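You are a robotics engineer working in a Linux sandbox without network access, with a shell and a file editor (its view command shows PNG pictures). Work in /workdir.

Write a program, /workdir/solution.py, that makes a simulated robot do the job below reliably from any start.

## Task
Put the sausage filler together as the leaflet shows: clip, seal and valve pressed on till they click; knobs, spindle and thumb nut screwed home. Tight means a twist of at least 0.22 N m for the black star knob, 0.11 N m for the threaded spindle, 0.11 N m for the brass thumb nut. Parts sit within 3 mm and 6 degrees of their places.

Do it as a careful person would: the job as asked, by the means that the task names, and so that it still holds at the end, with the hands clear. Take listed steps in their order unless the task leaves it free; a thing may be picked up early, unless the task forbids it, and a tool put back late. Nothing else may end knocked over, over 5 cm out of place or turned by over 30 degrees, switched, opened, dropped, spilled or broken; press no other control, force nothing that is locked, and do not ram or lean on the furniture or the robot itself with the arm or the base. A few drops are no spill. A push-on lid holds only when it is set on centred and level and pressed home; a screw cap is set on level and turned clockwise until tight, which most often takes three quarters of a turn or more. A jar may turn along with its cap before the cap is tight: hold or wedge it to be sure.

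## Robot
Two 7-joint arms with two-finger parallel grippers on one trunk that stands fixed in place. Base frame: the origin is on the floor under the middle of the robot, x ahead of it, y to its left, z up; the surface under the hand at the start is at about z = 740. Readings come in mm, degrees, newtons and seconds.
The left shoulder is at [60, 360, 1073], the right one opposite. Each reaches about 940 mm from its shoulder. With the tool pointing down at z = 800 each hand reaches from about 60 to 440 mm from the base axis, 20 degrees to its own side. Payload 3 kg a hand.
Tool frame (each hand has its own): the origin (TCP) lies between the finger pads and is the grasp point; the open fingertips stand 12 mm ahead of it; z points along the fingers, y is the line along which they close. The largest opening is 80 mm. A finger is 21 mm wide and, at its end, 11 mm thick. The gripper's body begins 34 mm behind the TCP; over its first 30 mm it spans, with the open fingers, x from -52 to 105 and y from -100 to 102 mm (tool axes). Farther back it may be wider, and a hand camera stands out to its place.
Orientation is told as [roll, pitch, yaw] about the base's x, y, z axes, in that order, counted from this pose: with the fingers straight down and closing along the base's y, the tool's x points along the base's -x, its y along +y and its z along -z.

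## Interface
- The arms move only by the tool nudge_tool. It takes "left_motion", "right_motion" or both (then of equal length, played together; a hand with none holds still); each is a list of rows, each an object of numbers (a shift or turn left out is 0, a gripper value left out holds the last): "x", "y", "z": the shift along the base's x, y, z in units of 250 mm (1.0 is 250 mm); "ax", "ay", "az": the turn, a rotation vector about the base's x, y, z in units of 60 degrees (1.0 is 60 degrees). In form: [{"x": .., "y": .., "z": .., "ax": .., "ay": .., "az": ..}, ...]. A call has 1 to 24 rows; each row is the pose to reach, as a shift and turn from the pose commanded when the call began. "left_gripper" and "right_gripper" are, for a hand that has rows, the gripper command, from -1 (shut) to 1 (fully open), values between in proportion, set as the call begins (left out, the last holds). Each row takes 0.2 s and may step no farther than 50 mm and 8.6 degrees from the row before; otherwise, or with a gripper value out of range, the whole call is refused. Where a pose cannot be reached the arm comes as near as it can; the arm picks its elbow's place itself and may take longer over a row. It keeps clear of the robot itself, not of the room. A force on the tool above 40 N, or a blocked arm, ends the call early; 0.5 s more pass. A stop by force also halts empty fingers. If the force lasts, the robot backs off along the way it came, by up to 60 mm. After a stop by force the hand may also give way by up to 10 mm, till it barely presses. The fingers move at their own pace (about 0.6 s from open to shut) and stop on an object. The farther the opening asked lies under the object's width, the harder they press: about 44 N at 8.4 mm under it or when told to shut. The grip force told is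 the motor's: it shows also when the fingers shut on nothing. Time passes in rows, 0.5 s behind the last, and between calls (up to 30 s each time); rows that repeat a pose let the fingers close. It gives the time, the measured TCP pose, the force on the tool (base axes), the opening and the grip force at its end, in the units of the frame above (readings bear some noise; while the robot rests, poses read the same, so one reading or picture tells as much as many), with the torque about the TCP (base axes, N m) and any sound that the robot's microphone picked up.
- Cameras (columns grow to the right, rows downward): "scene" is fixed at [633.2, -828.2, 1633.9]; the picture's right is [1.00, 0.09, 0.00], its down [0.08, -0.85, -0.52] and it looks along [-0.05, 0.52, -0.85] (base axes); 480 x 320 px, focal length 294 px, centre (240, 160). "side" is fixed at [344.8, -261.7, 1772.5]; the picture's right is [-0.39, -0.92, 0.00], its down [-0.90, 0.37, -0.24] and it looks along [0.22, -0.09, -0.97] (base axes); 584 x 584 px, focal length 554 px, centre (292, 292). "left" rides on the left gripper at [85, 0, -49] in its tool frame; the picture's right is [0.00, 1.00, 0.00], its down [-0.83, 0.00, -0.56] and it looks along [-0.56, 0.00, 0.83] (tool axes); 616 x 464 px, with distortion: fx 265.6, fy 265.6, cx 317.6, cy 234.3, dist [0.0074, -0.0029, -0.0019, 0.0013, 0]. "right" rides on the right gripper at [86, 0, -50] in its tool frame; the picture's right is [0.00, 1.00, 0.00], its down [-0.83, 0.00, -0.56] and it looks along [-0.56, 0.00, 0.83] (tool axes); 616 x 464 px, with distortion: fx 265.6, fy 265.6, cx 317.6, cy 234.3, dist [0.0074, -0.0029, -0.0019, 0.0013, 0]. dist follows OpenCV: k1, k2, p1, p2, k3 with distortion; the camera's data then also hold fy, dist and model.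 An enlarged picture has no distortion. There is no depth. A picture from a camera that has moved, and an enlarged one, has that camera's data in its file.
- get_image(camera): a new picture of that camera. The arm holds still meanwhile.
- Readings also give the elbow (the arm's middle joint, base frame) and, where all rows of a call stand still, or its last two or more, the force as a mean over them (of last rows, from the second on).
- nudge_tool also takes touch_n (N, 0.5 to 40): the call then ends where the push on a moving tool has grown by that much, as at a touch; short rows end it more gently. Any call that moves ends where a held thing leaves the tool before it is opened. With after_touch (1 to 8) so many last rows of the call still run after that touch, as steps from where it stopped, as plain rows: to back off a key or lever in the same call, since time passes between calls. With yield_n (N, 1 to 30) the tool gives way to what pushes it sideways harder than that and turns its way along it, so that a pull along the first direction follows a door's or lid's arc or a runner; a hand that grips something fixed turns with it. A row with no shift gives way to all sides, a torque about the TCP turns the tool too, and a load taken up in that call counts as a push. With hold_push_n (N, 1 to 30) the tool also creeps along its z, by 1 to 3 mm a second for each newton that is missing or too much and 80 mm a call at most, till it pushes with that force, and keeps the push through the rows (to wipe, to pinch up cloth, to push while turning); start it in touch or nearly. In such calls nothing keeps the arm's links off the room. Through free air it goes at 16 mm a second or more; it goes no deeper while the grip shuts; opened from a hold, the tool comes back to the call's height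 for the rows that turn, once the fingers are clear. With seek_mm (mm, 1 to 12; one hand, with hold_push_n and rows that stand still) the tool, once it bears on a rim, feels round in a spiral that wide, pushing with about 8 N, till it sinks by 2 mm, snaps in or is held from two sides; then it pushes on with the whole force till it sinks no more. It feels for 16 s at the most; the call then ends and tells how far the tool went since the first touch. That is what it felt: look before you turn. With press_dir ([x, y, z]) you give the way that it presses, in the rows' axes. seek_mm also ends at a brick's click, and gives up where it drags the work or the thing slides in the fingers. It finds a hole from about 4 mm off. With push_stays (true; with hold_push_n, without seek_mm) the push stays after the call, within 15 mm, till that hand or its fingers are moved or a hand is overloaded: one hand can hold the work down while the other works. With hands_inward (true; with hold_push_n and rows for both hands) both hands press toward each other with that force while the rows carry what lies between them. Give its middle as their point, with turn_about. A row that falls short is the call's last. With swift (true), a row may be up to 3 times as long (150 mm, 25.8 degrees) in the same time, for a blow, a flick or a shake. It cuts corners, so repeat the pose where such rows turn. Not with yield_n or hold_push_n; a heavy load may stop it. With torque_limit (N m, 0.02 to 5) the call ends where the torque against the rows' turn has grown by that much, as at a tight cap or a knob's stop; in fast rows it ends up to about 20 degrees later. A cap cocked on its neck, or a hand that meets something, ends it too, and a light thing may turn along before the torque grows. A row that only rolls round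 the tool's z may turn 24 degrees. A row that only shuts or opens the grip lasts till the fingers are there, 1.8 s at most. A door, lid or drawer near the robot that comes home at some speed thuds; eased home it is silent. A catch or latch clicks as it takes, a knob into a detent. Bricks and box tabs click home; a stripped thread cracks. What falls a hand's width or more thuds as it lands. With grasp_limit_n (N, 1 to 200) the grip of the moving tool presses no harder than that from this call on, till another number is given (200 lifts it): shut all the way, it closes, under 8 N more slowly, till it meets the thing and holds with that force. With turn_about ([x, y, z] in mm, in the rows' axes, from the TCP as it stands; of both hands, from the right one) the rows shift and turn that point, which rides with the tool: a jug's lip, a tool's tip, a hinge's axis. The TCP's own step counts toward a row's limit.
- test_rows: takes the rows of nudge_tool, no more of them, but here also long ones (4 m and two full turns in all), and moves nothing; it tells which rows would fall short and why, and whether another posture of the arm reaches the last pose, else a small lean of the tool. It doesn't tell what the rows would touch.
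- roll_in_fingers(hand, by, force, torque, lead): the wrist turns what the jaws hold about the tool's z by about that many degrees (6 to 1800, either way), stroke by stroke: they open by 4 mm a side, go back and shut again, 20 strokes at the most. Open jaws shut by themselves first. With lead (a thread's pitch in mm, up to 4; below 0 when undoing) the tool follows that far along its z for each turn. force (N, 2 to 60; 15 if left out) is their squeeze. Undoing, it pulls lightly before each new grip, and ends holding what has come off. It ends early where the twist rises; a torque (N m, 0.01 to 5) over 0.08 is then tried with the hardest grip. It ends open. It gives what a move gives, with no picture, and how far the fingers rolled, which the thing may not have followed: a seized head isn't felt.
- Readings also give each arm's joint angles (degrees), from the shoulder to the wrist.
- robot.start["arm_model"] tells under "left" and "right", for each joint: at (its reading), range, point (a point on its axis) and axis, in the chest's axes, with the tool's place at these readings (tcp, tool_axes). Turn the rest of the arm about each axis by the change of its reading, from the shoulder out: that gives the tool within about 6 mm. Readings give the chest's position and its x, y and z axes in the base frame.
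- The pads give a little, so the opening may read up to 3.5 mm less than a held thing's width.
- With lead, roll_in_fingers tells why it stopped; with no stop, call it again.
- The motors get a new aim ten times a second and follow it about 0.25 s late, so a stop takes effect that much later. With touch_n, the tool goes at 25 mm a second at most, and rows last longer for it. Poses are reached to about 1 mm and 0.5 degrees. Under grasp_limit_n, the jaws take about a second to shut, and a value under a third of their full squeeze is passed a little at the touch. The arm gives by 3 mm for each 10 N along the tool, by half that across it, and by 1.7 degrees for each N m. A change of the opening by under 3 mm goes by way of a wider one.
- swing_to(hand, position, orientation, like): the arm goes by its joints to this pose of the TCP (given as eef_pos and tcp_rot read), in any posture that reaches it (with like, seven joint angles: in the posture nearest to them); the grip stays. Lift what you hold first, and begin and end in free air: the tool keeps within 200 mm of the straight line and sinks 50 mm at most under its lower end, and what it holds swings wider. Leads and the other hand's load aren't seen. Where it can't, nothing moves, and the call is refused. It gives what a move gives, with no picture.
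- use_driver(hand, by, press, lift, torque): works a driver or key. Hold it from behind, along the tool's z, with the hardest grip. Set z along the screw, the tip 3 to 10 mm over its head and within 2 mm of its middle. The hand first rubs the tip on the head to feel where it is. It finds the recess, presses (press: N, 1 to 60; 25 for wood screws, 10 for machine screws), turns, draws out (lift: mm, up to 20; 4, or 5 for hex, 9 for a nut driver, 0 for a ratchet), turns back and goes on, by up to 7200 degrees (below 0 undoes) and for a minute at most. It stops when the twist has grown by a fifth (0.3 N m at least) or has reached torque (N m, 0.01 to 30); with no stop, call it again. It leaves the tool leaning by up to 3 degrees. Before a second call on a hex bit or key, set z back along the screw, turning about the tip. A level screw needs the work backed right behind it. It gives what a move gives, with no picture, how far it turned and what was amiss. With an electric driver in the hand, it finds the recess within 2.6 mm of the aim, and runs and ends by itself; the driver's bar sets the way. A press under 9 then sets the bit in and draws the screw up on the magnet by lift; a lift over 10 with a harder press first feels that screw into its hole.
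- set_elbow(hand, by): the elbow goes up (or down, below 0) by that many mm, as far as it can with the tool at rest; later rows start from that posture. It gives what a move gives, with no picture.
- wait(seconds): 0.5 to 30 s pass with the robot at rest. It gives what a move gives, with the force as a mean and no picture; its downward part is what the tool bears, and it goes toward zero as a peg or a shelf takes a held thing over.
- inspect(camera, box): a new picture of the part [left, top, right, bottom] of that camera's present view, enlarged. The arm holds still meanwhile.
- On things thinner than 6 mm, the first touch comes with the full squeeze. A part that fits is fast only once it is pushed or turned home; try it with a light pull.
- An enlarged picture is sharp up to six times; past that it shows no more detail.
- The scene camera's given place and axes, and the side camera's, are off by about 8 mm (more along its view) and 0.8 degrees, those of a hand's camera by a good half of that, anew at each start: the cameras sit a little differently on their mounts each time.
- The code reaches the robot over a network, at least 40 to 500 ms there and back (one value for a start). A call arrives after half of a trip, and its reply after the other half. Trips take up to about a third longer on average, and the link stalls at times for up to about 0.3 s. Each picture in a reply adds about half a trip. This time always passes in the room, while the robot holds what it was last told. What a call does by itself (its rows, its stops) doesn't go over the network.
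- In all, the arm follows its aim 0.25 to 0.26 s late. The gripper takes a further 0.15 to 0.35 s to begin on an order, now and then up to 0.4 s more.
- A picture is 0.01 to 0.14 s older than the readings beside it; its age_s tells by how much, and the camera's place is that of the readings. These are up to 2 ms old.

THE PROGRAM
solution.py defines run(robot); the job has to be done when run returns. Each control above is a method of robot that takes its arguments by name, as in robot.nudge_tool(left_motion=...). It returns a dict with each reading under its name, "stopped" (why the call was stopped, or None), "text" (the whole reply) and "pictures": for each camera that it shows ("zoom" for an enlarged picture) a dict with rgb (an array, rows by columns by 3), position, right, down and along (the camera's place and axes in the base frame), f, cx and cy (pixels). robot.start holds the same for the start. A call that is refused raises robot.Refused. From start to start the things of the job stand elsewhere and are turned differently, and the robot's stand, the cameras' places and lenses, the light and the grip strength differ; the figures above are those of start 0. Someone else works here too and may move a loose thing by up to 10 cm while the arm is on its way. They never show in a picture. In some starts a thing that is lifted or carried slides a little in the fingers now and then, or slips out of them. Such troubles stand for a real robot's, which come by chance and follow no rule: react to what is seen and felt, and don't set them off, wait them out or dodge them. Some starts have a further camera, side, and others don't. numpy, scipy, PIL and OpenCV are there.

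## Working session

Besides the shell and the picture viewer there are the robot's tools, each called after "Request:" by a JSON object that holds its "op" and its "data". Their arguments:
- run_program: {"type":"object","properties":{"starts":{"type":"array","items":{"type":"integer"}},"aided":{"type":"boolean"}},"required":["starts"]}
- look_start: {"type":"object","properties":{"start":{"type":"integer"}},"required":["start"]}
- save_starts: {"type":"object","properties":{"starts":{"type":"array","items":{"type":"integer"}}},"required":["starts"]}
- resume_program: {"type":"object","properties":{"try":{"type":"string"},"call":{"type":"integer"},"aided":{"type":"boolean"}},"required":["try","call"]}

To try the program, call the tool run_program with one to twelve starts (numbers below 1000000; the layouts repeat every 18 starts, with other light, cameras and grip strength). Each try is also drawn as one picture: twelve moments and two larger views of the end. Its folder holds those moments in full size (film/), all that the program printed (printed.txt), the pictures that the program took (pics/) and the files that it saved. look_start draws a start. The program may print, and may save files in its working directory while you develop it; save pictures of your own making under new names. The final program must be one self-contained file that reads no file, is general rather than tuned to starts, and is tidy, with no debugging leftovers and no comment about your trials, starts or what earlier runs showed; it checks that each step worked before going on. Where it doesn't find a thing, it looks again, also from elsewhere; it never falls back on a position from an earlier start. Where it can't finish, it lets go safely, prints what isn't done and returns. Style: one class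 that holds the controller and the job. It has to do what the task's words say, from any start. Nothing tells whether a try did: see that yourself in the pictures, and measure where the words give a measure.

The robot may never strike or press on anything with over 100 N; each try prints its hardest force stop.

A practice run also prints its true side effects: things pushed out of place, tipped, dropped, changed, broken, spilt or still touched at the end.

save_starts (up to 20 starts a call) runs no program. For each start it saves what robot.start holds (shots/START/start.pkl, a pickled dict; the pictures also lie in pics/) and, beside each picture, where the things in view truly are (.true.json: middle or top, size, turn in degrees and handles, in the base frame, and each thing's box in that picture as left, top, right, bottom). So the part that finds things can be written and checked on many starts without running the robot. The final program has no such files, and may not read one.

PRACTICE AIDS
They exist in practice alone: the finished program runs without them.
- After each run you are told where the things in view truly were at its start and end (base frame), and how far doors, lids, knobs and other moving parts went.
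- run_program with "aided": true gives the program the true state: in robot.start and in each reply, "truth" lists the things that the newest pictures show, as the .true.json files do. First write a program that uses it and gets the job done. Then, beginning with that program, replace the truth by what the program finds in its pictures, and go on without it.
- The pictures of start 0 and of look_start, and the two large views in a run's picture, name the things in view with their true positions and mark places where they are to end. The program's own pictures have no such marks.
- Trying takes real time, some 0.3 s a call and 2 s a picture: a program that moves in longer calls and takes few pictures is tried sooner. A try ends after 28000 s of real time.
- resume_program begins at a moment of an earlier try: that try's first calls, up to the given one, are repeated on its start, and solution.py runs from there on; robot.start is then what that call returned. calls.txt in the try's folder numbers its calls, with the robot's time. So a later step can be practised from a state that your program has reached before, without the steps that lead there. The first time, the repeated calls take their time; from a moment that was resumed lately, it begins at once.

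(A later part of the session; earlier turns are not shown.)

```bash
cd /workdir && cat src/f_planning.py && cat lg.sh tl.sh dl.sh && cat sol_full.py
```

```text
# ------------------------------------------------------------------------------------ reach and room
# The hand is a set of rounded boxes in the tool's frame, mirrored in y and endless toward the wrist.
# Each is given as: x from, x to, y from, y to, z of its front, rounding.

HAND = np.array([(-32, 32, -102, 102, -33, 0), (0, 0, 52, 52, -80, 57), (-53, 0, -17, 17, -44, 0),
                 (72, 108, -17, 17, -48, 0), (25, 75, -17, 17, -67, 0)], float)
FINGERS = np.array([(-10.5, 10.5, 0, 12, 12, 0), (-11, 11, 0, 17, -5, 0), (-12, 12, 0, 29, -17, 0)], float)


def tool_pose(place, yaw, lean=0):
    return shift(*place) @ spin(yaw) @ pitch(lean) @ DOWN


def raised(T, height):
    return shift(z=height) @ T


def lean_of(tool):
    return tilt_of(tool @ DOWN)


def wrist_of(arm, tool):
    """Where the tool's axis meets the arm, and where the forearm begins."""
    axis = tool[:3, 2]
    flange = tool[:3, 3] - 207 * axis
    out = flange - arm.shoulder
    out -= axis * (out @ axis)
    return flange, flange - 88 * out / norm(out)


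def azimuth(arm, tool):
    return bearing(wrist_of(arm, tool)[0] - arm.shoulder)


def twist(arm, tool):
    """How far the last joint is wound from the middle of its range."""
    return wrap(yaw_of(tool @ DOWN) - azimuth(arm, tool) - 45 * arm.side)


def strain(arm, tool):
    """Nothing for a pose that the arm takes with ease, and infinite for one beyond it."""
    stretch = norm(wrist_of(arm, tool)[1] - arm.shoulder)
    spare = min((714 - stretch) / 25, (stretch - 205) / 40, (154 - abs(twist(arm, tool))) / 30)
    return np.inf if spare < 0 else 4 * max(0, 1 - spare)


def within_reach(arm, tool):
    """The pose, drawn toward the shoulder or pushed from it as far as the arm needs."""
    for _ in range(3):
        out = wrist_of(arm, tool)[1] - arm.shoulder
        tool = shift(*out[:2] / norm(out[:2]) * (np.clip(norm(out), 235, 708) - norm(out))) @ tool
    return tool


def route(start, end, step, turn=None):
    """Poses along a straight line; turn is the change of heading, by default the shorter way round."""
    headings = [yaw_of(T @ DOWN) for T in (start, end)]
    leans = [turn_of(spin(-heading) @ T @ DOWN) for heading, T in zip(headings, (start, end))]
    turn = wrap(headings[1] - headings[0]) if turn is None else turn
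    count = int(max(gap(start, end) / step, (abs(turn) + norm(leans[1] - leans[0])) / 8)) + 1
    return [shift(*start[:3, 3] + share * (end - start)[:3, 3]) @ spin(headings[0] + share * turn)
            @ pose(turn=leans[0] + share * (leans[1] - leans[0])) @ DOWN for share in np.arange(1, count + 1) / count]


def crossing(arm, start, end, step):
    """A route that keeps within reach and does not wind the last joint past its ends."""
    turn = twist(arm, end) - twist(arm, start) + wrap(azimuth(arm, end) - azimuth(arm, start))
    return [within_reach(arm, T) for T in route(start, end, step, turn)]


def hand_boxes(opening, load=None):
    """The boxes of the fingers, of a load given by its points in the tool's frame, and of the body."""
    boxes = [FINGERS + np.array([0, 0, 1, 1, 0, 0]) * opening / 2]
    if load is not None:
        side = abs(load[:, 1]).max()
        boxes.append([(load[:, 0].min(), load[:, 0].max(), -side, side, load[:, 2].max(), 0)])
    return np.vstack([*boxes, HAND])


def distances(tool, boxes, points):
    """From each point to each box; below zero inside."""
    x, y, z = apply(inv(tool), points).T[..., None]
    x0, x1, y0, y1, front, rounding = boxes.T
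    excess = np.array([np.maximum(x0 - x, x - x1), np.maximum(y0 - abs(y), abs(y) - y1), z - front])
    return np.sqrt((excess.clip(0) ** 2).sum(0)) + excess.max(0).clip(max=0) - rounding


def clearance(arm, tool, boxes, points):
    """The least distances of the points from the fingers or their load, and from the rest of the arm."""
    flange, wrist = wrist_of(arm, tool)
    forearm = (arm.shoulder - wrist) / norm(arm.shoulder - wrist) + 0.45 * UP
    bulge = np.cross(flange - wrist, tool[:3, 2]) / norm(flange - wrist)
    links = np.array([flange + 40 * tool[:3, 2], wrist, wrist + 75 * bulge, wrist + 80 * forearm,
                      wrist + 80 * forearm + 50 * bulge, wrist + 160 * forearm])
    high = points[points[:, 2] > links[:, 2].min() - 130]
    near = points[(abs(points - tool[:3, 3] + 40 * tool[:3, 2]) < (190, 190, 230)).all(1)]
    least = distances(tool, boxes, near).min(0, initial=60)
    body = min(least[-len(HAND):].min(), norm(high[:, None] - links, axis=2).min(initial=130) - 70)
    return least[:-len(HAND)].min(), body


def headroom(tool, table):
    """How far the fingertips and the hand's body stay above the table."""
    x0, x1, _, y1, front, rounding = hand_boxes(40).T
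    up = tool[2, :3]
    lowest = tool[2, 3] + np.minimum(x0 * up[0], x1 * up[0]) - y1 * abs(up[1]) + front * up[2] - rounding - table
    return lowest[0], lowest[-len(HAND):].min()


def burden(arm, tools, boxes, points, table, margins):
    """How awkward it is to take each of the poses in turn; infinite if the margins can't be kept."""
    cost = max(strain(arm, tool) for tool in tools)
    if np.isinf(cost) or (np.array(headroom(tools[0], table)) < (1.4, 8)).any():
        return np.inf
    spare = np.min([clearance(arm, tool, boxes, points) for tool in tools], axis=0) - margins
    return cost + (np.array([12, 24]) / (spare + 3)).sum() if spare.min() >= 0 else np.inf


def hover(T, grip, distance):
    """The tool's pose that far before it takes a part that is at T."""
    return T @ shift(*distance * (-grip.pose[:3, 2] if grip.turning else grip.up)) @ grip.pose


def turning_grips(name, T, table):
    """The grips by which a fallen part can be taken with the line between the fingers level, the steepest first."""
    found = []
    for place in (place for place in PARTS[name].waists if abs((T @ place.frame)[2, 1]) < 0.14):
        for grip in grips(place.frame, (0,), place.width, min(place.width + 20, 80), place.leans, turning=True):
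            tool = T @ grip.pose
            lift = max(0, 2 - headroom(tool, table)[0])
            grip.pose, grip.seats = inv(T) @ raised(tool, lift), False
            found += [grip] * int(lean_of(tool) < 68 and lift < 10 and headroom(raised(tool, lift), table)[1] > 8)
    return sorted(found, key=lambda grip: lean_of(T @ grip.pose))


def room_between(give, take):
    """How much room two hands have to spare while both are on a part; below zero they are too close."""
    spare = []
    for one, other in ((give, take), (take, give)):
        bodies = hand_bodies(one.pose, one.width + 6) + [(CAMERA_ARM, one.pose)]
        points = np.vstack([apply(T, np.vstack([shape.cloud, shape.vertices])) for shape, T in bodies])
        for opening in (other.width, other.opening):
            least = distances(other.pose, hand_boxes(opening), points).min(0)
            spare += [least[:len(FINGERS)].min() - 2.5, (least[len(FINGERS):].min() - 8) / 2]
    return min(spare)


def meetings(give, take, place):
    """Poses of a part at a place in which the left hand comes to it from the left and the right from the right."""
    left, right = give.pose[:3, 2], take.pose[:3, 2]
    across, down = right - left, right + left + 0.01 * take.pose[:3, 0]
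    T = np.eye(4)
    T[:3, :3] = Rotation.align_vectors([(0, 1, 0), -UP], [across, down], [np.inf, 1])[0].as_matrix()
    rolls = range(0, 360, 30) if norm(down) < 0.7 else range(-90, 1, 30)
    return [shift(*place) @ pitch(roll) @ T @ shift(*-take.pose[:3, 3]) for roll in rolls]


def tipping(shape, grip, heading):
    """Poses in which a held shape can be left on the table so that it comes to rest upright."""
    poses = [rested(shape, tool_pose((0, 0, 0), heading, lean) @ inv(grip)) for lean in range(-150, 151, 3)]
    heights = np.pad([apply(T, shape.cloud.mean(0))[2] for T in poses], 1, constant_values=np.inf)
    ends = np.arange(len(poses)) + np.argmin([heights[:-2], heights[1:-1], heights[2:]], axis=0) - 1
    for _ in range(7):
        ends = ends[ends]
    return [poses[k] for k in range(32, 69) if ends[k - 2] == ends[k + 2] and tilt_of(poses[ends[k]]) < 9
            and (np.array(headroom(poses[k] @ grip, 0)) > (1.5, 8.5)).all()]


def plate_distance(base, points):
    """How far the points are from the base's plate, seen from above."""
    flat = apply(inv(base), points)[:, :2]
    return norm((abs(flat - (0, 5.5)) - (100, 56.5)).clip(0), axis=1)


def pivoting(base, side, angle, step):
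    """The base's poses as the post on that side swings round the feet of the other end."""
    feet = base @ shift(-85 * side, 5.5)
    return [feet @ spin(a) @ inv(feet) @ base for a in np.sign(angle) * span(0, abs(angle), step)]


def in_sweep(path, points):
    """Whether the base's plate comes too close to the points as it goes along the path."""
    near = points[norm(points[:, :2] - path[0][:2, 3], axis=1) < 300]
    if not len(near):
        return False
    least = [plate_distance(base, near).min() for base in path]
    return min(least[1:]) < min(14, least[0] - 2)
# lg.sh RUN FROM TO
awk -v a="===== $2" -v b="===== $3" 'index($0,b)&&p&&!index($0,a){exit} index($0,a){p=1} p' runs/$1*/log.txt | grep -vE "filler base|side base|posts base|roll_in|torque_limit|TOUCH" | sed -E 's/^\[([0-9]+) [0-9]+s\]/\1/; s/\[ +/[/g; s/ +/ /g; s/slid .*//' | cut -c1-${4:-150}
for d in runs/$1*; do echo $d; grep -E "=====|TROUBLE|cannot|take over|taken|RECOV" $d/log.txt | sed -E 's/^\[([0-9]+) [0-9]+s\]/\1/; s/real [0-9]+s//; s/=====//; s/!!!!! TROUBLE/!!/; s/ +/ /g; s/take over (.*) \[[^]]*\] lean ([0-9]+) .*/over \2/; s/taken.*/taken/' | tr '\n' ';' | cut -c1-${2:-1100}; echo; done
for d in runs/$1*; do echo $d; grep -v "Trying again" $d/printed.txt | tail -3; grep -E "DROP|judged|TROUBLE|RECOV|SHOVE|shoved|take over|set down|Trace" $d/log.txt | grep -v "was let go" | sed -E 's/^\[([0-9]+) [0-9]+s\]/\1/; s/\[ +/[/g; s/ +/ /g; s/yaw \S+ //; s/!!!!! TROUBLE/!!/' | cut -c1-110; done
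import os
os.environ['OMP_NUM_THREADS']=os.environ['OPENBLAS_NUM_THREADS']='1'
import sys; sys.path.insert(0,'/workdir')
from dev import *
def run(robot):
    j=Dev(robot)
    try: j.run()
    except Exception: traceback.print_exc(file=sys.stdout); j.dump('fail')
    j.say('real',time.time()-j.t0,'cpu',time.process_time())
```

```bash
cd /workdir && ls runs/045_start1033 | head -40; wc -l runs/045_start1033/log.txt runs/045_start1033/calls.txt; sh lg.sh 045_start1033 560 680 | cut -c1-260
```

```text
calls.txt
film
film.png
log.txt
o001_measure_clip.jpg
o002_load1_clip.jpg
o003_load1_clip.jpg
o004_measure_clip.jpg
o005_study_barrel.jpg
o006_measure_barrel.jpg
o007_load1_barrel.jpg
o008_filler_base.jpg
o009_side_base.jpg
o010_load2_barrel.jpg
o011_filler_base.jpg
o012_side_base.jpg
o013_review_barrel.jpg
o014_study_barrel.jpg
o015_measure_nozzle.jpg
o016_load1_nozzle.jpg
o017_filler_base.jpg
o018_side_base.jpg
o019_load2_nozzle.jpg
o020_filler_base.jpg
o021_side_base.jpg
o022_review_nozzle.jpg
o023_measure_clip.jpg
o024_load1_clip.jpg
o025_examine_clip.jpg
o026_measure_clip.jpg
o027_load1_clip.jpg
o028_filler_base.jpg
o029_side_base.jpg
o030_load2_clip.jpg
o031_study_piston.jpg
o032_measure_piston.jpg
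o033_load1_piston.jpg
o034_filler_base.jpg
o035_side_base.jpg
o036_load2_piston.jpg
  436 runs/045_start1033/log.txt
  917 runs/045_start1033/calls.txt
 1353 total
```

```bash
cd /workdir && grep -n "" runs/045_start1033/log.txt | sed -n 225,436p | sed -E 's/\[ +/[/g; s/ +/ /g' | cut -c1-230; ls runs/045_start1033/*.pkl
```

```text
225:[676 1484s] [450.7 -152.3 1131.2] w 40.2 F [0. 0.2 -0.5] {'touch_n': 8} left hand out of reach, approached as far as the arm can: row 1 (row 1: the arm would meet the other arm; short by 8.0 mm and 0.0 degrees)
226:[677 1485s] [450.7 -152.3 1131.2] w 40.2 F [-0.2 -0.6 -0.3] {'touch_n': 8} left hand out of reach, approached as far as the arm can: row 1 (row 1: the arm would meet the other arm; short by 8.0 mm and 0.0 degrees)
227:[678 1486s] [450.7 -152.3 1131.2] w 40.2 F [0.3 -0.4 0.6] {'touch_n': 8} left hand out of reach, approached as far as the arm can: row 1 (row 1: the arm would meet the other arm; short by 8.0 mm and 0.0 degrees)
228:[679 1487s] [450.6 -152.3 1131.2] w 40.2 F [0.6 0.4 -0.1] {'touch_n': 8} left hand out of reach, approached as far as the arm can: row 1 (row 1: the arm would meet the other arm; short by 8.0 mm and 0.0 degrees)
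229:[680 1488s] [450.6 -152.3 1131.2] w 40.2 F [0.1 0.2 0.5] {'touch_n': 8} left hand out of reach, approached as far as the arm can: row 1 (row 1: the arm would meet the other arm; short by 8.0 mm and 0.0 degrees)
230:[681 1488s] [450.7 -152.3 1131.2] w 40.2 F [0.1 0.5 -0.2] {'touch_n': 8} left hand out of reach, approached as far as the arm can: row 1 (row 1: the arm would meet the other arm; short by 8.0 mm and 0.0 degrees)
231:[682 1489s] [450.7 -152.3 1131.2] w 40.2 F [1. 0.7 0.2] {} left hand out of reach, approached as far as the arm can: row 1 (row 1: the arm would meet the other arm; short by 8.0 mm and 0.0 degrees)
232:[683 1490s] [450.7 -152.3 1131.2] w 40.2 F [0. 0. 0.5] {} left hand out of reach, approached as far as the arm can: row 1 (row 1: the arm would meet the other arm; short by 8.0 mm and 0.0 degrees)
233:[684 1491s] [450.6 -152.3 1131.2] w 40.2 F [-0.5 -0.1 -0.1] {} left hand out of reach, approached as far as the arm can: row 1 (row 1: the arm would meet the other arm; short by 8.0 mm and 0.0 degrees)
234:[685 1492s] [450.7 -152.3 1131.2] w 40.2 F [-0.8 0.1 0.4] {} left hand out of reach, approached as far as the arm can: row 1 (row 1: the arm would meet the other arm; short by 8.0 mm and 0.0 degrees)
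235:[686 1492s] [450.7 -152.3 1131.2] w 40.2 F [-0.4 -0.4 -0.1] {} left hand out of reach, approached as far as the arm can: row 1 (row 1: the arm would meet the other arm; short by 8.0 mm and 0.0 degrees)
236:[687 1493s] [450.7 -152.3 1131.2] w 40.2 F [0. 0.6 0.7] {} left hand out of reach, approached as far as the arm can: row 1 (row 1: the arm would meet the other arm; short by 8.0 mm and 0.0 degrees)
237:[688 1494s] [450.7 -152.3 1131.2] w 40.2 F [-0.6 0.7 -0.7] {} left hand out of reach, approached as far as the arm can: row 1 (row 1: the arm would meet the other arm; short by 8.0 mm and 0.0 degrees)
238:[689 1495s] [450.7 -152.3 1131.2] w 40.2 F [0.7 0.8 0.1] {} left hand out of reach, approached as far as the arm can: row 1 (row 1: the arm would meet the other arm; short by 8.0 mm and 0.0 degrees)
239:[690 1495s] [450.7 -152.3 1131.2] w 40.2 F [0.3 0.1 -0.1] {} left hand out of reach, approached as far as the arm can: row 1 (row 1: the arm would meet the other arm; short by 8.0 mm and 0.0 degrees)
240:[691 1496s] [450.7 -152.3 1131.2] w 40.2 F [0.7 -0.3 0.7] {} left hand out of reach, approached as far as the arm can: row 1 (row 1: the arm would meet the other arm; short by 8.0 mm and 0.0 degrees)
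241:[692 1497s] [450.7 -152.3 1131.2] w 40.2 F [1. 1.1 -0.6] {} left hand out of reach, approached as far as the arm can: row 1 (row 1: the arm would meet the other arm; short by 8.0 mm and 0.0 degrees)
242:[693 1498s] [450.7 -152.3 1131.2] w 40.2 F [-1. 0.6 0. ] {} left hand out of reach, approached as far as the arm can: row 1 (row 1: the arm would meet the other arm; short by 8.0 mm and 0.0 degrees)
243:[694 1498s] [450.7 -152.3 1131.2] w 40.2 F [0.2 -0.1 0.1] {} left hand out of reach, approached as far as the arm can: row 1 (row 1: the arm would meet the other arm; short by 8.0 mm and 0.0 degrees)
244:[695 1499s] [450.6 -152.3 1131.2] w 40.2 F [-0.1 -1.3 0. ] {} left hand out of reach, approached as far as the arm can: row 1 (row 1: the arm would meet the other arm; short by 8.0 mm and 0.0 degrees)
245:[696 1500s] [450.6 -152.3 1131.2] w 40.2 F [-0.6 0.3 -0.2] {} left hand out of reach, approached as far as the arm can: row 1 (row 1: the arm would meet the other arm; short by 8.0 mm and 0.0 degrees)
246:[697 1501s] [450.7 -152.3 1131.2] w 40.2 F [0.1 0.2 0.4] {} left hand out of reach, approached as far as the arm can: row 1 (row 1: the arm would meet the other arm; short by 9.0 mm and 0.0 degrees)
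247:[698 1502s] [450.7 -152.3 1131.2] w 40.2 F [0.1 0.2 -0.4] {} left hand out of reach, approached as far as the arm can: row 1 (row 1: the arm would meet the other arm; short by 7.0 mm and 0.0 degrees)
248:[699 1502s] [450.7 -152.3 1131.2] w 40.2 F [0.1 -0.1 0. ] {} left hand out of reach, approached as far as the arm can: row 1 (row 1: the arm would meet the other arm; short by 8.0 mm and 0.0 degrees)
249:[700 1503s] [450.6 -152.3 1131.2] w 40.2 F [0.1 -0.4 0.4] {} left hand out of reach, approached as far as the arm can: row 1 (row 1: the arm would meet the other arm; short by 8.0 mm and 0.0 degrees)
250:[701 1504s] [450.7 -152.3 1131.2] w 40.2 F [-0.6 -0.5 0.8] {} left hand out of reach, approached as far as the arm can: row 1 (row 1: the arm would meet the other arm; short by 8.0 mm and 0.0 degrees)
251:[702 1505s] [450.7 -152.3 1131.2] w 40.2 F [0.6 0.6 0.3] {} left hand out of reach, approached as far as the arm can: row 1 (row 1: the arm would meet the other arm; short by 8.0 mm and 0.0 degrees)
252:[703 1506s] [450.7 -152.3 1131.2] w 40.2 F [-0.8 -0.8 0.8] {} left hand out of reach, approached as far as the arm can: row 1 (row 1: the arm would meet the other arm; short by 8.0 mm and 0.0 degrees)
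253:[704 1506s] [450.7 -152.3 1131.2] w 40.2 F [-0.7 0.1 0.2] {} left hand out of reach, approached as far as the arm can: row 1 (row 1: the arm would meet the other arm; short by 8.0 mm and 0.0 degrees)
254:[705 1507s] [450.6 -152.3 1131.2] w 40.2 F [0.1 -0.7 0.8] {} left hand out of reach, approached as far as the arm can: row 1 (row 1: the arm would meet the other arm; short by 8.0 mm and 0.0 degrees)
255:[705 1507s] !!!!! TROUBLE the arm falls short
256:[706 1508s] ===== bridge real 3585s
257:[712 1536s] pick bridge left w20 twist -59 lean 12
258:[714 1543s] [451.5 -155. 1134.3] w 40.3 F [-0.2 -0.5 -0.9] {'left_gripper': 0.0} left hand out of reach, approached as far as the arm can: row 2 (row 2: the arm would meet the other arm; short by 32.0 mm and 6.0 degrees)
259:[716 1544s] [452.6 -157.5 1133.6] w 40.3 F [0.7 0.2 0.1] {} left hand out of reach, approached as far as the arm can: row 1 (row 1: the arm would meet the other arm; short by 12.0 mm and 0.0 degrees)
260:[717 1544s] #71 measure bridge [517. -203.9 754. ] q0.62 
261:[718 1546s] [453.8 -158.1 1130.8] w 40.3 F [0.9 0.5 0.1] {'touch_n': 8} left hand out of reach, approached as far as the arm can: row 1 (row 1: the arm would meet the other arm; short by 7.0 mm and 0.0 degrees)
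262:[719 1547s] [453.1 -158. 1131. ] w 40.3 F [0.4 0.1 -0.7] {'touch_n': 8} left hand out of reach, approached as far as the arm can: row 1 (row 1: the arm would meet the other arm; short by 8.0 mm and 0.0 degrees)
263:[720 1548s] [453.1 -158. 1131. ] w 40.3 F [0.5 -0.2 -0.4] {'touch_n': 8} left hand out of reach, approached as far as the arm can: row 1 (row 1: the arm would meet the other arm; short by 8.0 mm and 0.0 degrees)
264:[721 1548s] [453.1 -158. 1131. ] w 40.3 F [0.4 -0.3 -0.4] {'touch_n': 8} left hand out of reach, approached as far as the arm can: row 1 (row 1: the arm would meet the other arm; short by 8.0 mm and 0.0 degrees)
265:[722 1549s] [453.1 -158. 1131. ] w 40.3 F [0.3 0.3 0.8] {'touch_n': 8} left hand out of reach, approached as far as the arm can: row 1 (row 1: the arm would meet the other arm; short by 8.0 mm and 0.0 degrees)
266:[723 1550s] [453.1 -158. 1131. ] w 40.3 F [-0.4 -0.7 0.3] {'touch_n': 8} left hand out of reach, approached as far as the arm can: row 1 (row 1: the arm would meet the other arm; short by 9.0 mm and 0.0 degrees)
267:[724 1551s] [453.1 -158. 1131. ] w 40.3 F [-0.2 -0.8 0.7] {} left hand out of reach, approached as far as the arm can: row 1 (row 1: the arm would meet the other arm; short by 8.0 mm and 0.0 degrees)
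268:[725 1551s] [453.1 -158. 1131. ] w 40.3 F [-0.8 -0.1 0.1] {} left hand out of reach, approached as far as the arm can: row 1 (row 1: the arm would meet the other arm; short by 8.0 mm and 0.0 degrees)
269:[726 1552s] [453.1 -158. 1131. ] w 40.3 F [0.3 1.1 0.4] {} left hand out of reach, approached as far as the arm can: row 1 (row 1: the arm would meet the other arm; short by 7.0 mm and 0.0 degrees)
270:[727 1553s] [453.1 -158. 1131. ] w 40.3 F [0.2 -0.4 -0.1] {} left hand out of reach, approached as far as the arm can: row 1 (row 1: the arm would meet the other arm; short by 8.0 mm and 0.0 degrees)
271:[728 1554s] [453.1 -158. 1131. ] w 40.3 F [0.7 -0.4 0.4] {} left hand out of reach, approached as far as the arm can: row 1 (row 1: the arm would meet the other arm; short by 8.0 mm and 0.0 degrees)
272:[729 1554s] [453.1 -158. 1131. ] w 40.3 F [-0.1 -0.3 0.7] {} left hand out of reach, approached as far as the arm can: row 1 (row 1: the arm would meet the other arm; short by 8.0 mm and 0.0 degrees)
273:[730 1555s] [453.1 -158. 1131. ] w 40.3 F [0.2 0.5 -0.5] {} left hand out of reach, approached as far as the arm can: row 1 (row 1: the arm would meet the other arm; short by 8.0 mm and 0.0 degrees)
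274:[731 1556s] [453.1 -158. 1131. ] w 40.3 F [-0.6 0.6 0.7] {} left hand out of reach, approached as far as the arm can: row 1 (row 1: the arm would meet the other arm; short by 8.0 mm and 0.0 degrees)
275:[732 1557s] [453.1 -158. 1131. ] w 40.3 F [-1.4 0.3 0.4] {} left hand out of reach, approached as far as the arm can: row 1 (row 1: the arm would meet the other arm; short by 8.0 mm and 0.0 degrees)
276:[733 1558s] [453.1 -158. 1131. ] w 40.3 F [-0.8 0.6 0.2] {} left hand out of reach, approached as far as the arm can: row 1 (row 1: the arm would meet the other arm; short by 8.0 mm and 0.0 degrees)
277:[734 1558s] [453.1 -158. 1131. ] w 40.3 F [-0.3 -0.7 1. ] {} left hand out of reach, approached as far as the arm can: row 1 (row 1: the arm would meet the other arm; short by 8.0 mm and 0.0 degrees)
278:[735 1559s] [453.1 -158. 1131. ] w 40.3 F [0. -0.5 -0.3] {} left hand out of reach, approached as far as the arm can: row 1 (row 1: the arm would meet the other arm; short by 7.0 mm and 0.0 degrees)
279:[736 1560s] [453.1 -158. 1131. ] w 40.3 F [-0.4 -0.1 0.3] {} left hand out of reach, approached as far as the arm can: row 1 (row 1: the arm would meet the other arm; short by 9.0 mm and 0.0 degrees)
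280:[737 1561s] [453.1 -158. 1131. ] w 40.3 F [0.4 -0.3 0.3] {} left hand out of reach, approached as far as the arm can: row 1 (row 1: the arm would meet the other arm; short by 8.0 mm and 0.0 degrees)
281:[738 1561s] [453.1 -158. 1131. ] w 40.3 F [-0.9 0.4 -0.5] {} left hand out of reach, approached as far as the arm can: row 1 (row 1: the arm would meet the other arm; short by 8.0 mm and 0.0 degrees)
282:[739 1562s] [453.1 -158. 1131. ] w 40.3 F [0.5 -0.4 -0.1] {} left hand out of reach, approached as far as the arm can: row 1 (row 1: the arm would meet the other arm; short by 8.0 mm and 0.0 degrees)
283:[740 1563s] [453.1 -158. 1131. ] w 40.3 F [-0.6 -0.4 -1. ] {} left hand out of reach, approached as far as the arm can: row 1 (row 1: the arm would meet the other arm; short by 8.0 mm and 0.0 degrees)
284:[741 1564s] [453.1 -158. 1131. ] w 40.3 F [-0.3 -0.4 0.4] {} left hand out of reach, approached as far as the arm can: row 1 (row 1: the arm would meet the other arm; short by 8.0 mm and 0.0 degrees)
285:[742 1564s] [453.1 -158. 1131. ] w 40.3 F [-0.9 0. -0.3] {} left hand out of reach, approached as far as the arm can: row 1 (row 1: the arm would meet the other arm; short by 8.0 mm and 0.0 degrees)
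286:[743 1565s] [453.1 -158. 1131. ] w 40.3 F [-0.6 0.8 -0.5] {} left hand out of reach, approached as far as the arm can: row 1 (row 1: the arm would meet the other arm; short by 8.0 mm and 0.0 degrees)
287:[744 1566s] [453.1 -158. 1131. ] w 40.3 F [-0.4 -0.2 -0.7] {} left hand out of reach, approached as far as the arm can: row 1 (row 1: the arm would meet the other arm; short by 8.0 mm and 0.0 degrees)
288:[745 1567s] [453.1 -158. 1131. ] w 40.3 F [0.3 0.2 -0.2] {} left hand out of reach, approached as far as the arm can: row 1 (row 1: the arm would meet the other arm; short by 8.0 mm and 0.0 degrees)
289:[746 1568s] [453.1 -158. 1131. ] w 40.3 F [0.3 0.5 0.4] {} left hand out of reach, approached as far as the arm can: row 1 (row 1: the arm would meet the other arm; short by 8.0 mm and 0.0 degrees)
290:[747 1568s] [453.1 -158. 1131. ] w 40.3 F [-0.5 0. 0.9] {} left hand out of reach, approached as far as the arm can: row 1 (row 1: the arm would meet the other arm; short by 8.0 mm and 0.0 degrees)
291:[747 1568s] !!!!! TROUBLE the arm falls short
292:[748 1569s] ===== bridge real 3661s
293:[754 1597s] pick bridge left w20 twist -59 lean 12
294:[756 1604s] [453. -158.3 1134.2] w 40.1 F [0.8 0.2 0.2] {'left_gripper': 0.0} left hand out of reach, approached as far as the arm can: row 2 (row 2: the arm would meet the other arm; short by 29.0 mm and 6.0 degrees)
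295:[758 1605s] [454.4 -157.4 1131.1] w 40.1 F [-0.1 0.8 -0.2] {} left hand out of reach, approached as far as the arm can: row 1 (row 1: the arm would meet the other arm; short by 12.0 mm and 0.0 degrees)
296:[759 1605s] #72 measure bridge [517.8 -203.3 754. ] q0.60 
297:[760 1607s] [454.4 -157.5 1131.3] w 40.1 F [-0.7 -0.2 0.3] {'touch_n': 8} left hand out of reach, approached as far as the arm can: row 1 (row 1: the arm would meet the other arm; short by 8.0 mm and 0.0 degrees)
298:[761 1607s] [454.4 -157.5 1131.3] w 40.1 F [0.5 -0.5 0.9] {'touch_n': 8} left hand out of reach, approached as far as the arm can: row 1 (row 1: the arm would meet the other arm; short by 8.0 mm and 0.0 degrees)
299:[762 1608s] [454.4 -157.5 1131.3] w 40.1 F [0.1 -0.6 -0.1] {'touch_n': 8} left hand out of reach, approached as far as the arm can: row 1 (row 1: the arm would meet the other arm; short by 8.0 mm and 0.0 degrees)
300:[763 1609s] [454.4 -157.5 1131.3] w 40.1 F [-0.5 -0.4 0.8] {'touch_n': 8} left hand out of reach, approached as far as the arm can: row 1 (row 1: the arm would meet the other arm; short by 8.0 mm and 0.0 degrees)
301:[764 1610s] [454.4 -157.5 1131.3] w 40.1 F [-0.5 -0.1 -0.3] {'touch_n': 8} left hand out of reach, approached as far as the arm can: row 1 (row 1: the arm would meet the other arm; short by 8.0 mm and 0.0 degrees)
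302:[765 1610s] [454.4 -157.5 1131.3] w 40.1 F [-0.7 0.7 -0.5] {'touch_n': 8} left hand out of reach, approached as far as the arm can: row 1 (row 1: the arm would meet the other arm; short by 8.0 mm and 0.0 degrees)
303:[766 1611s] [454.4 -157.5 1131.3] w 40.1 F [-0.4 0.3 -0.1] {} left hand out of reach, approached as far as the arm can: row 1 (row 1: the arm would meet the other arm; short by 8.0 mm and 0.0 degrees)
< truncated lines 80-139 >
... falls short
364:[832 1688s] ===== bridge real 3827s
365:[837 1715s] pick bridge left w20 twist -59 lean 12
366:[839 1723s] [452.6 -158. 1132.6] w 40.0 F [0.3 0.5 0.1] {'left_gripper': 0.0} left hand out of reach, approached as far as the arm can: row 2 (row 2: the arm would meet the other arm; short by 28.0 mm and 6.0 degrees)
367:[841 1724s] [452.4 -158. 1132.4] w 40.0 F [0.2 0.6 -0.6] {} left hand out of reach, approached as far as the arm can: row 1 (row 1: the arm would meet the other arm; short by 13.0 mm and 1.0 degrees)
368:[842 1724s] #74 measure bridge [517.5 -203.9 754. ] q0.60 
369:[843 1725s] [452.4 -158. 1132.4] w 40.0 F [-0.1 0.9 0.6] {'touch_n': 8} left hand out of reach, approached as far as the arm can: row 1 (row 1: the arm would meet the other arm; short by 8.0 mm and 0.0 degrees)
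370:[844 1726s] [452.4 -158. 1132.4] w 40.0 F [-0.1 -0.6 1.2] {'touch_n': 8} left hand out of reach, approached as far as the arm can: row 1 (row 1: the arm would meet the other arm; short by 8.0 mm and 0.0 degrees)
371:[845 1727s] [452.4 -158. 1132.4] w 40.0 F [-0.4 -0.2 -0.9] {'touch_n': 8} left hand out of reach, approached as far as the arm can: row 1 (row 1: the arm would meet the other arm; short by 8.0 mm and 0.0 degrees)
372:[846 1728s] [452.4 -158. 1132.4] w 40.0 F [-0.5 0.8 0.2] {'touch_n': 8} left hand out of reach, approached as far as the arm can: row 1 (row 1: the arm would meet the other arm; short by 8.0 mm and 0.0 degrees)
373:[847 1728s] [452.4 -158. 1132.4] w 40.0 F [0.1 0. 0.3] {'touch_n': 8} left hand out of reach, approached as far as the arm can: row 1 (row 1: the arm would meet the other arm; short by 8.0 mm and 0.0 degrees)
374:[848 1729s] [452.4 -158. 1132.4] w 40.0 F [0.5 0.6 0. ] {'touch_n': 8} left hand out of reach, approached as far as the arm can: row 1 (row 1: the arm would meet the other arm; short by 7.0 mm and 0.0 degrees)
375:[849 1730s] [452.4 -158. 1132.4] w 40.0 F [1.1 -0.5 0.3] {} left hand out of reach, approached as far as the arm can: row 1 (row 1: the arm would meet the other arm; short by 8.0 mm and 0.0 degrees)
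376:[850 1731s] [452.4 -158. 1132.4] w 40.0 F [0.1 0.3 -0.3] {} left hand out of reach, approached as far as the arm can: row 1 (row 1: the arm would meet the other arm; short by 8.0 mm and 0.0 degrees)
377:[851 1731s] [452.4 -158. 1132.4] w 40.0 F [0.1 0.3 -0.7] {} left hand out of reach, approached as far as the arm can: row 1 (row 1: the arm would meet the other arm; short by 8.0 mm and 0.0 degrees)
378:[852 1732s] [452.4 -158. 1132.4] w 40.0 F [0.6 -0.6 -0.2] {} left hand out of reach, approached as far as the arm can: row 1 (row 1: the arm would meet the other arm; short by 8.0 mm and 0.0 degrees)
379:[853 1733s] [452.4 -158. 1132.4] w 40.0 F [-0.9 -0.5 0.1] {} left hand out of reach, approached as far as the arm can: row 1 (row 1: the arm would meet the other arm; short by 8.0 mm and 0.0 degrees)
380:[854 1734s] [452.4 -158. 1132.4] w 40.0 F [0. -0.4 0.5] {} left hand out of reach, approached as far as the arm can: row 1 (row 1: the arm would meet the other arm; short by 8.0 mm and 0.0 degrees)
381:[855 1734s] [452.4 -158. 1132.4] w 40.0 F [0.4 1. -0.4] {} left hand out of reach, approached as far as the arm can: row 1 (row 1: the arm would meet the other arm; short by 8.0 mm and 0.0 degrees)
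382:[856 1735s] [452.4 -158. 1132.4] w 40.0 F [-0.2 -0.4 0. ] {} left hand out of reach, approached as far as the arm can: row 1 (row 1: the arm would meet the other arm; short by 8.0 mm and 0.0 degrees)
383:[857 1736s] [452.4 -158. 1132.4] w 40.0 F [-0.5 0.1 1.1] {} left hand out of reach, approached as far as the arm can: row 1 (row 1: the arm would meet the other arm; short by 8.0 mm and 0.0 degrees)
384:[858 1737s] [452.4 -158. 1132.4] w 40.0 F [0.7 -0.2 0.4] {} left hand out of reach, approached as far as the arm can: row 1 (row 1: the arm would meet the other arm; short by 8.0 mm and 0.0 degrees)
385:[859 1738s] [452.4 -158. 1132.4] w 40.0 F [0.7 0.4 1.5] {} left hand out of reach, approached as far as the arm can: row 1 (row 1: the arm would meet the other arm; short by 8.0 mm and 0.0 degrees)
386:[860 1738s] [452.4 -158. 1132.4] w 40.0 F [-0.1 0.5 0. ] {} left hand out of reach, approached as far as the arm can: row 1 (row 1: the arm would meet the other arm; short by 8.0 mm and 0.0 degrees)
387:[861 1739s] [452.4 -158. 1132.4] w 40.0 F [-1.1 0.6 -0.3] {} left hand out of reach, approached as far as the arm can: row 1 (row 1: the arm would meet the other arm; short by 8.0 mm and 0.0 degrees)
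388:[862 1740s] [452.4 -158. 1132.4] w 40.0 F [0. 0.8 0.3] {} left hand out of reach, approached as far as the arm can: row 1 (row 1: the arm would meet the other arm; short by 9.0 mm and 0.0 degrees)
389:[863 1741s] [452.4 -158. 1132.4] w 40.0 F [-0.2 0.6 0.3] {} left hand out of reach, approached as far as the arm can: row 1 (row 1: the arm would meet the other arm; short by 8.0 mm and 0.0 degrees)
390:[864 1741s] [452.4 -158. 1132.4] w 40.0 F [-0.5 1.2 0.2] {} left hand out of reach, approached as far as the arm can: row 1 (row 1: the arm would meet the other arm; short by 8.0 mm and 0.0 degrees)
391:[865 1742s] [452.4 -158. 1132.4] w 40.0 F [-0.3 0.6 0.1] {} left hand out of reach, approached as far as the arm can: row 1 (row 1: the arm would meet the other arm; short by 8.0 mm and 0.0 degrees)
392:[866 1743s] [452.4 -158. 1132.4] w 40.0 F [0.7 0.5 -0.4] {} left hand out of reach, approached as far as the arm can: row 1 (row 1: the arm would meet the other arm; short by 8.0 mm and 0.0 degrees)
393:[867 1744s] [452.4 -158. 1132.4] w 40.0 F [-0.1 0.4 0.9] {} left hand out of reach, approached as far as the arm can: row 1 (row 1: the arm would meet the other arm; short by 7.0 mm and 0.0 degrees)
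394:[868 1744s] [452.4 -158. 1132.4] w 40.0 F [0.3 0.6 -0.3] {} left hand out of reach, approached as far as the arm can: row 1 (row 1: the arm would meet the other arm; short by 8.0 mm and 0.0 degrees)
395:[869 1745s] [452.4 -158. 1132.4] w 40.0 F [-0.2 0.1 0.1] {} left hand out of reach, approached as far as the arm can: row 1 (row 1: the arm would meet the other arm; short by 8.0 mm and 0.0 degrees)
396:[870 1746s] [452.4 -158. 1132.4] w 40.0 F [0.4 -0.5 0.4] {} left hand out of reach, approached as far as the arm can: row 1 (row 1: the arm would meet the other arm; short by 8.0 mm and 0.0 degrees)
397:[871 1747s] [452.4 -158. 1132.4] w 40.0 F [0.5 -0.2 0.1] {} left hand out of reach, approached as far as the arm can: row 1 (row 1: the arm would meet the other arm; short by 8.0 mm and 0.0 degrees)
398:[872 1748s] [452.4 -158. 1132.4] w 40.0 F [0.6 0.6 0.2] {} left hand out of reach, approached as far as the arm can: row 1 (row 1: the arm would meet the other arm; short by 8.0 mm and 0.0 degrees)
399:[872 1748s] !!!!! TROUBLE the arm falls short
400:[873 1748s] ===== bridge real 3906s
401:[879 1773s] pick bridge left w20 twist -59 lean 12
402:[881 1780s] [457.4 -162.4 1134.1] w 39.9 F [-0.2 0.2 0.2] {'left_gripper': 0.0} left hand out of reach, approached as far as the arm can: row 2 (row 2: the arm would meet the other arm; short by 24.0 mm and 5.0 degrees)
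403:[883 1781s] [456.5 -163.3 1133.5] w 39.9 F [0.8 -0.6 0. ] {} left hand out of reach, approached as far as the arm can: row 1 (row 1: the arm would meet the other arm; short by 12.0 mm and 0.0 degrees)
404:[884 1781s] #75 measure bridge [516.8 -202.9 754. ] q0.66 
405:[885 1782s] [456.4 -163.3 1133.6] w 39.9 F [0. 0.9 -0.9] {'touch_n': 8} left hand out of reach, approached as far as the arm can: row 1 (row 1: the arm would meet the other arm; short by 8.0 mm and 0.0 degrees)
406:[886 1783s] [456.4 -163.3 1133.5] w 39.9 F [-0.6 -0.5 -0.4] {'touch_n': 8} left hand out of reach, approached as far as the arm can: row 1 (row 1: the arm would meet the other arm; short by 8.0 mm and 0.0 degrees)
407:[887 1784s] [456.4 -163.3 1133.5] w 39.9 F [-0.2 0.1 -0.6] {'touch_n': 8} left hand out of reach, approached as far as the arm can: row 1 (row 1: the arm would meet the other arm; short by 8.0 mm and 0.0 degrees)
408:[888 1784s] [456.4 -163.3 1133.5] w 39.9 F [-0.4 -0.3 -1.1] {'touch_n': 8} left hand out of reach, approached as far as the arm can: row 1 (row 1: the arm would meet the other arm; short by 7.0 mm and 0.0 degrees)
409:[889 1785s] [456.4 -163.3 1133.5] w 39.9 F [0.1 -0.6 0.2] {'touch_n': 8} left hand out of reach, approached as far as the arm can: row 1 (row 1: the arm would meet the other arm; short by 8.0 mm and 0.0 degrees)
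410:[890 1786s] [456.4 -163.3 1133.5] w 39.9 F [-0.1 0.5 0.8] {'touch_n': 8} left hand out of reach, approached as far as the arm can: row 1 (row 1: the arm would meet the other arm; short by 9.0 mm and 0.0 degrees)
411:[891 1787s] [456.4 -163.3 1133.5] w 39.9 F [0.3 -0.3 1. ] {} left hand out of reach, approached as far as the arm can: row 1 (row 1: the arm would meet the other arm; short by 8.0 mm and 0.0 degrees)
412:[892 1788s] [456.4 -163.3 1133.5] w 39.9 F [0. 0.2 -0.5] {} left hand out of reach, approached as far as the arm can: row 1 (row 1: the arm would meet the other arm; short by 8.0 mm and 0.0 degrees)
413:[893 1788s] [456.4 -163.3 1133.5] w 39.9 F [-0.2 0. 0.1] {} left hand out of reach, approached as far as the arm can: row 1 (row 1: the arm would meet the other arm; short by 8.0 mm and 0.0 degrees)
414:[894 1789s] [456.4 -163.3 1133.5] w 39.9 F [0. 0.1 -0.6] {} left hand out of reach, approached as far as the arm can: row 1 (row 1: the arm would meet the other arm; short by 8.0 mm and 0.0 degrees)
415:[895 1790s] [456.4 -163.3 1133.5] w 39.9 F [-0.7 -0.7 -0.3] {} left hand out of reach, approached as far as the arm can: row 1 (row 1: the arm would meet the other arm; short by 7.0 mm and 0.0 degrees)
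416:[896 1791s] [456.4 -163.3 1133.5] w 39.9 F [0.2 0.7 0.4] {} left hand out of reach, approached as far as the arm can: row 1 (row 1: the arm would meet the other arm; short by 8.0 mm and 0.0 degrees)
417:[897 1792s] [456.4 -163.3 1133.5] w 39.9 F [0.8 0. -0.4] {} left hand out of reach, approached as far as the arm can: row 1 (row 1: the arm would meet the other arm; short by 8.0 mm and 0.0 degrees)
418:[898 1792s] [456.4 -163.3 1133.5] w 39.9 F [-0.6 -0.2 -0.2] {} left hand out of reach, approached as far as the arm can: row 1 (row 1: the arm would meet the other arm; short by 8.0 mm and 0.0 degrees)
419:[899 1793s] [456.4 -163.3 1133.5] w 39.9 F [0.7 -0.7 0.6] {} left hand out of reach, approached as far as the arm can: row 1 (row 1: the arm would meet the other arm; short by 8.0 mm and 0.0 degrees)
420:[900 1794s] [456.4 -163.3 1133.5] w 39.9 F [0.5 0.6 0. ] {} left hand out of reach, approached as far as the arm can: row 1 (row 1: the arm would meet the other arm; short by 8.0 mm and 0.0 degrees)
421:[901 1795s] [456.4 -163.3 1133.5] w 39.9 F [-0.3 0.5 0.4] {} left hand out of reach, approached as far as the arm can: row 1 (row 1: the arm would meet the other arm; short by 8.0 mm and 0.0 degrees)
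422:[902 1795s] [456.4 -163.3 1133.5] w 39.9 F [-0.6 0.4 0. ] {} left hand out of reach, approached as far as the arm can: row 1 (row 1: the arm would meet the other arm; short by 8.0 mm and 0.0 degrees)
423:[903 1796s] [456.4 -163.3 1133.5] w 39.9 F [-0.2 0.5 0.1] {} left hand out of reach, approached as far as the arm can: row 1 (row 1: the arm would meet the other arm; short by 8.0 mm and 0.0 degrees)
424:[904 1797s] [456.4 -163.3 1133.5] w 39.9 F [-0.1 1.1 0.3] {} left hand out of reach, approached as far as the arm can: row 1 (row 1: the arm would meet the other arm; short by 7.0 mm and 0.0 degrees)
425:[905 1798s] [456.4 -163.3 1133.5] w 39.9 F [-0.3 1.1 0.3] {} left hand out of reach, approached as far as the arm can: row 1 (row 1: the arm would meet the other arm; short by 9.0 mm and 0.0 degrees)
426:[906 1798s] [456.4 -163.3 1133.5] w 39.9 F [0.9 0. -0.1] {} left hand out of reach, approached as far as the arm can: row 1 (row 1: the arm would meet the other arm; short by 7.0 mm and 0.0 degrees)
427:[907 1799s] [456.4 -163.3 1133.5] w 39.9 F [-0.3 -0.4 0.8] {} left hand out of reach, approached as far as the arm can: row 1 (row 1: the arm would meet the other arm; short by 8.0 mm and 0.0 degrees)
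428:[908 1800s] [456.4 -163.3 1133.5] w 39.9 F [0. 0.6 -0.4] {} left hand out of reach, approached as far as the arm can: row 1 (row 1: the arm would meet the other arm; short by 8.0 mm and 0.0 degrees)
429:[909 1801s] [456.4 -163.3 1133.5] w 39.9 F [-1.2 -0.1 -0.3] {} left hand out of reach, approached as far as the arm can: row 1 (row 1: the arm would meet the other arm; short by 7.0 mm and 0.0 degrees)
430:[910 1802s] [456.4 -163.3 1133.5] w 39.9 F [-0.2 0.6 0. ] {} left hand out of reach, approached as far as the arm can: row 1 (row 1: the arm would meet the other arm; short by 8.0 mm and 0.0 degrees)
431:[911 1802s] [456.4 -163.3 1133.5] w 39.9 F [0.8 -0.2 0. ] {} left hand out of reach, approached as far as the arm can: row 1 (row 1: the arm would meet the other arm; short by 9.0 mm and 0.0 degrees)
432:[912 1803s] [456.4 -163.3 1133.5] w 39.9 F [1.7 0. -0.3] {} left hand out of reach, approached as far as the arm can: row 1 (row 1: the arm would meet the other arm; short by 8.0 mm and 0.0 degrees)
433:[913 1804s] [456.4 -163.3 1133.5] w 39.9 F [1. 0.2 -0.1] {} left hand out of reach, approached as far as the arm can: row 1 (row 1: the arm would meet the other arm; short by 8.0 mm and 0.0 degrees)
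434:[914 1805s] [456.4 -163.3 1133.5] w 39.9 F [0.8 1.1 0.3] {} left hand out of reach, approached as far as the arm can: row 1 (row 1: the arm would meet the other arm; short by 8.0 mm and 0.0 degrees)
435:[914 1805s] !!!!! TROUBLE the arm falls short
436:[917 1819s] real 3996.6610176563263 cpu 1337.536037049
runs/045_start1033/state_107_nozzle.pkl
runs/045_start1033/state_148_clip.pkl
runs/045_start1033/state_169_trouble.pkl
runs/045_start1033/state_189_clip.pkl
runs/045_start1033/state_221_piston.pkl
runs/045_start1033/state_269_seal.pkl
runs/045_start1033/state_308_valve.pkl
runs/045_start1033/state_343_bridge.pkl
runs/045_start1033/state_34_barrel.pkl
runs/045_start1033/state_34_survey.pkl
runs/045_start1033/state_354_trouble.pkl
runs/045_start1033/state_373_bridge.pkl
runs/045_start1033/state_389_trouble.pkl
runs/045_start1033/state_426_bridge.pkl
runs/045_start1033/state_452_trouble.pkl
runs/045_start1033/state_479_bridge.pkl
runs/045_start1033/state_662_trouble.pkl
runs/045_start1033/state_663_bridge.pkl
runs/045_start1033/state_705_trouble.pkl
runs/045_start1033/state_706_bridge.pkl
runs/045_start1033/state_747_trouble.pkl
runs/045_start1033/state_748_bridge.pkl
runs/045_start1033/state_789_trouble.pkl
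runs/045_start1033/state_790_bridge.pkl
runs/045_start1033/state_831_trouble.pkl
runs/045_start1033/state_832_bridge.pkl
runs/045_start1033/state_872_trouble.pkl
runs/045_start1033/state_873_bridge.pkl
runs/045_start1033/state_914_trouble.pkl
```

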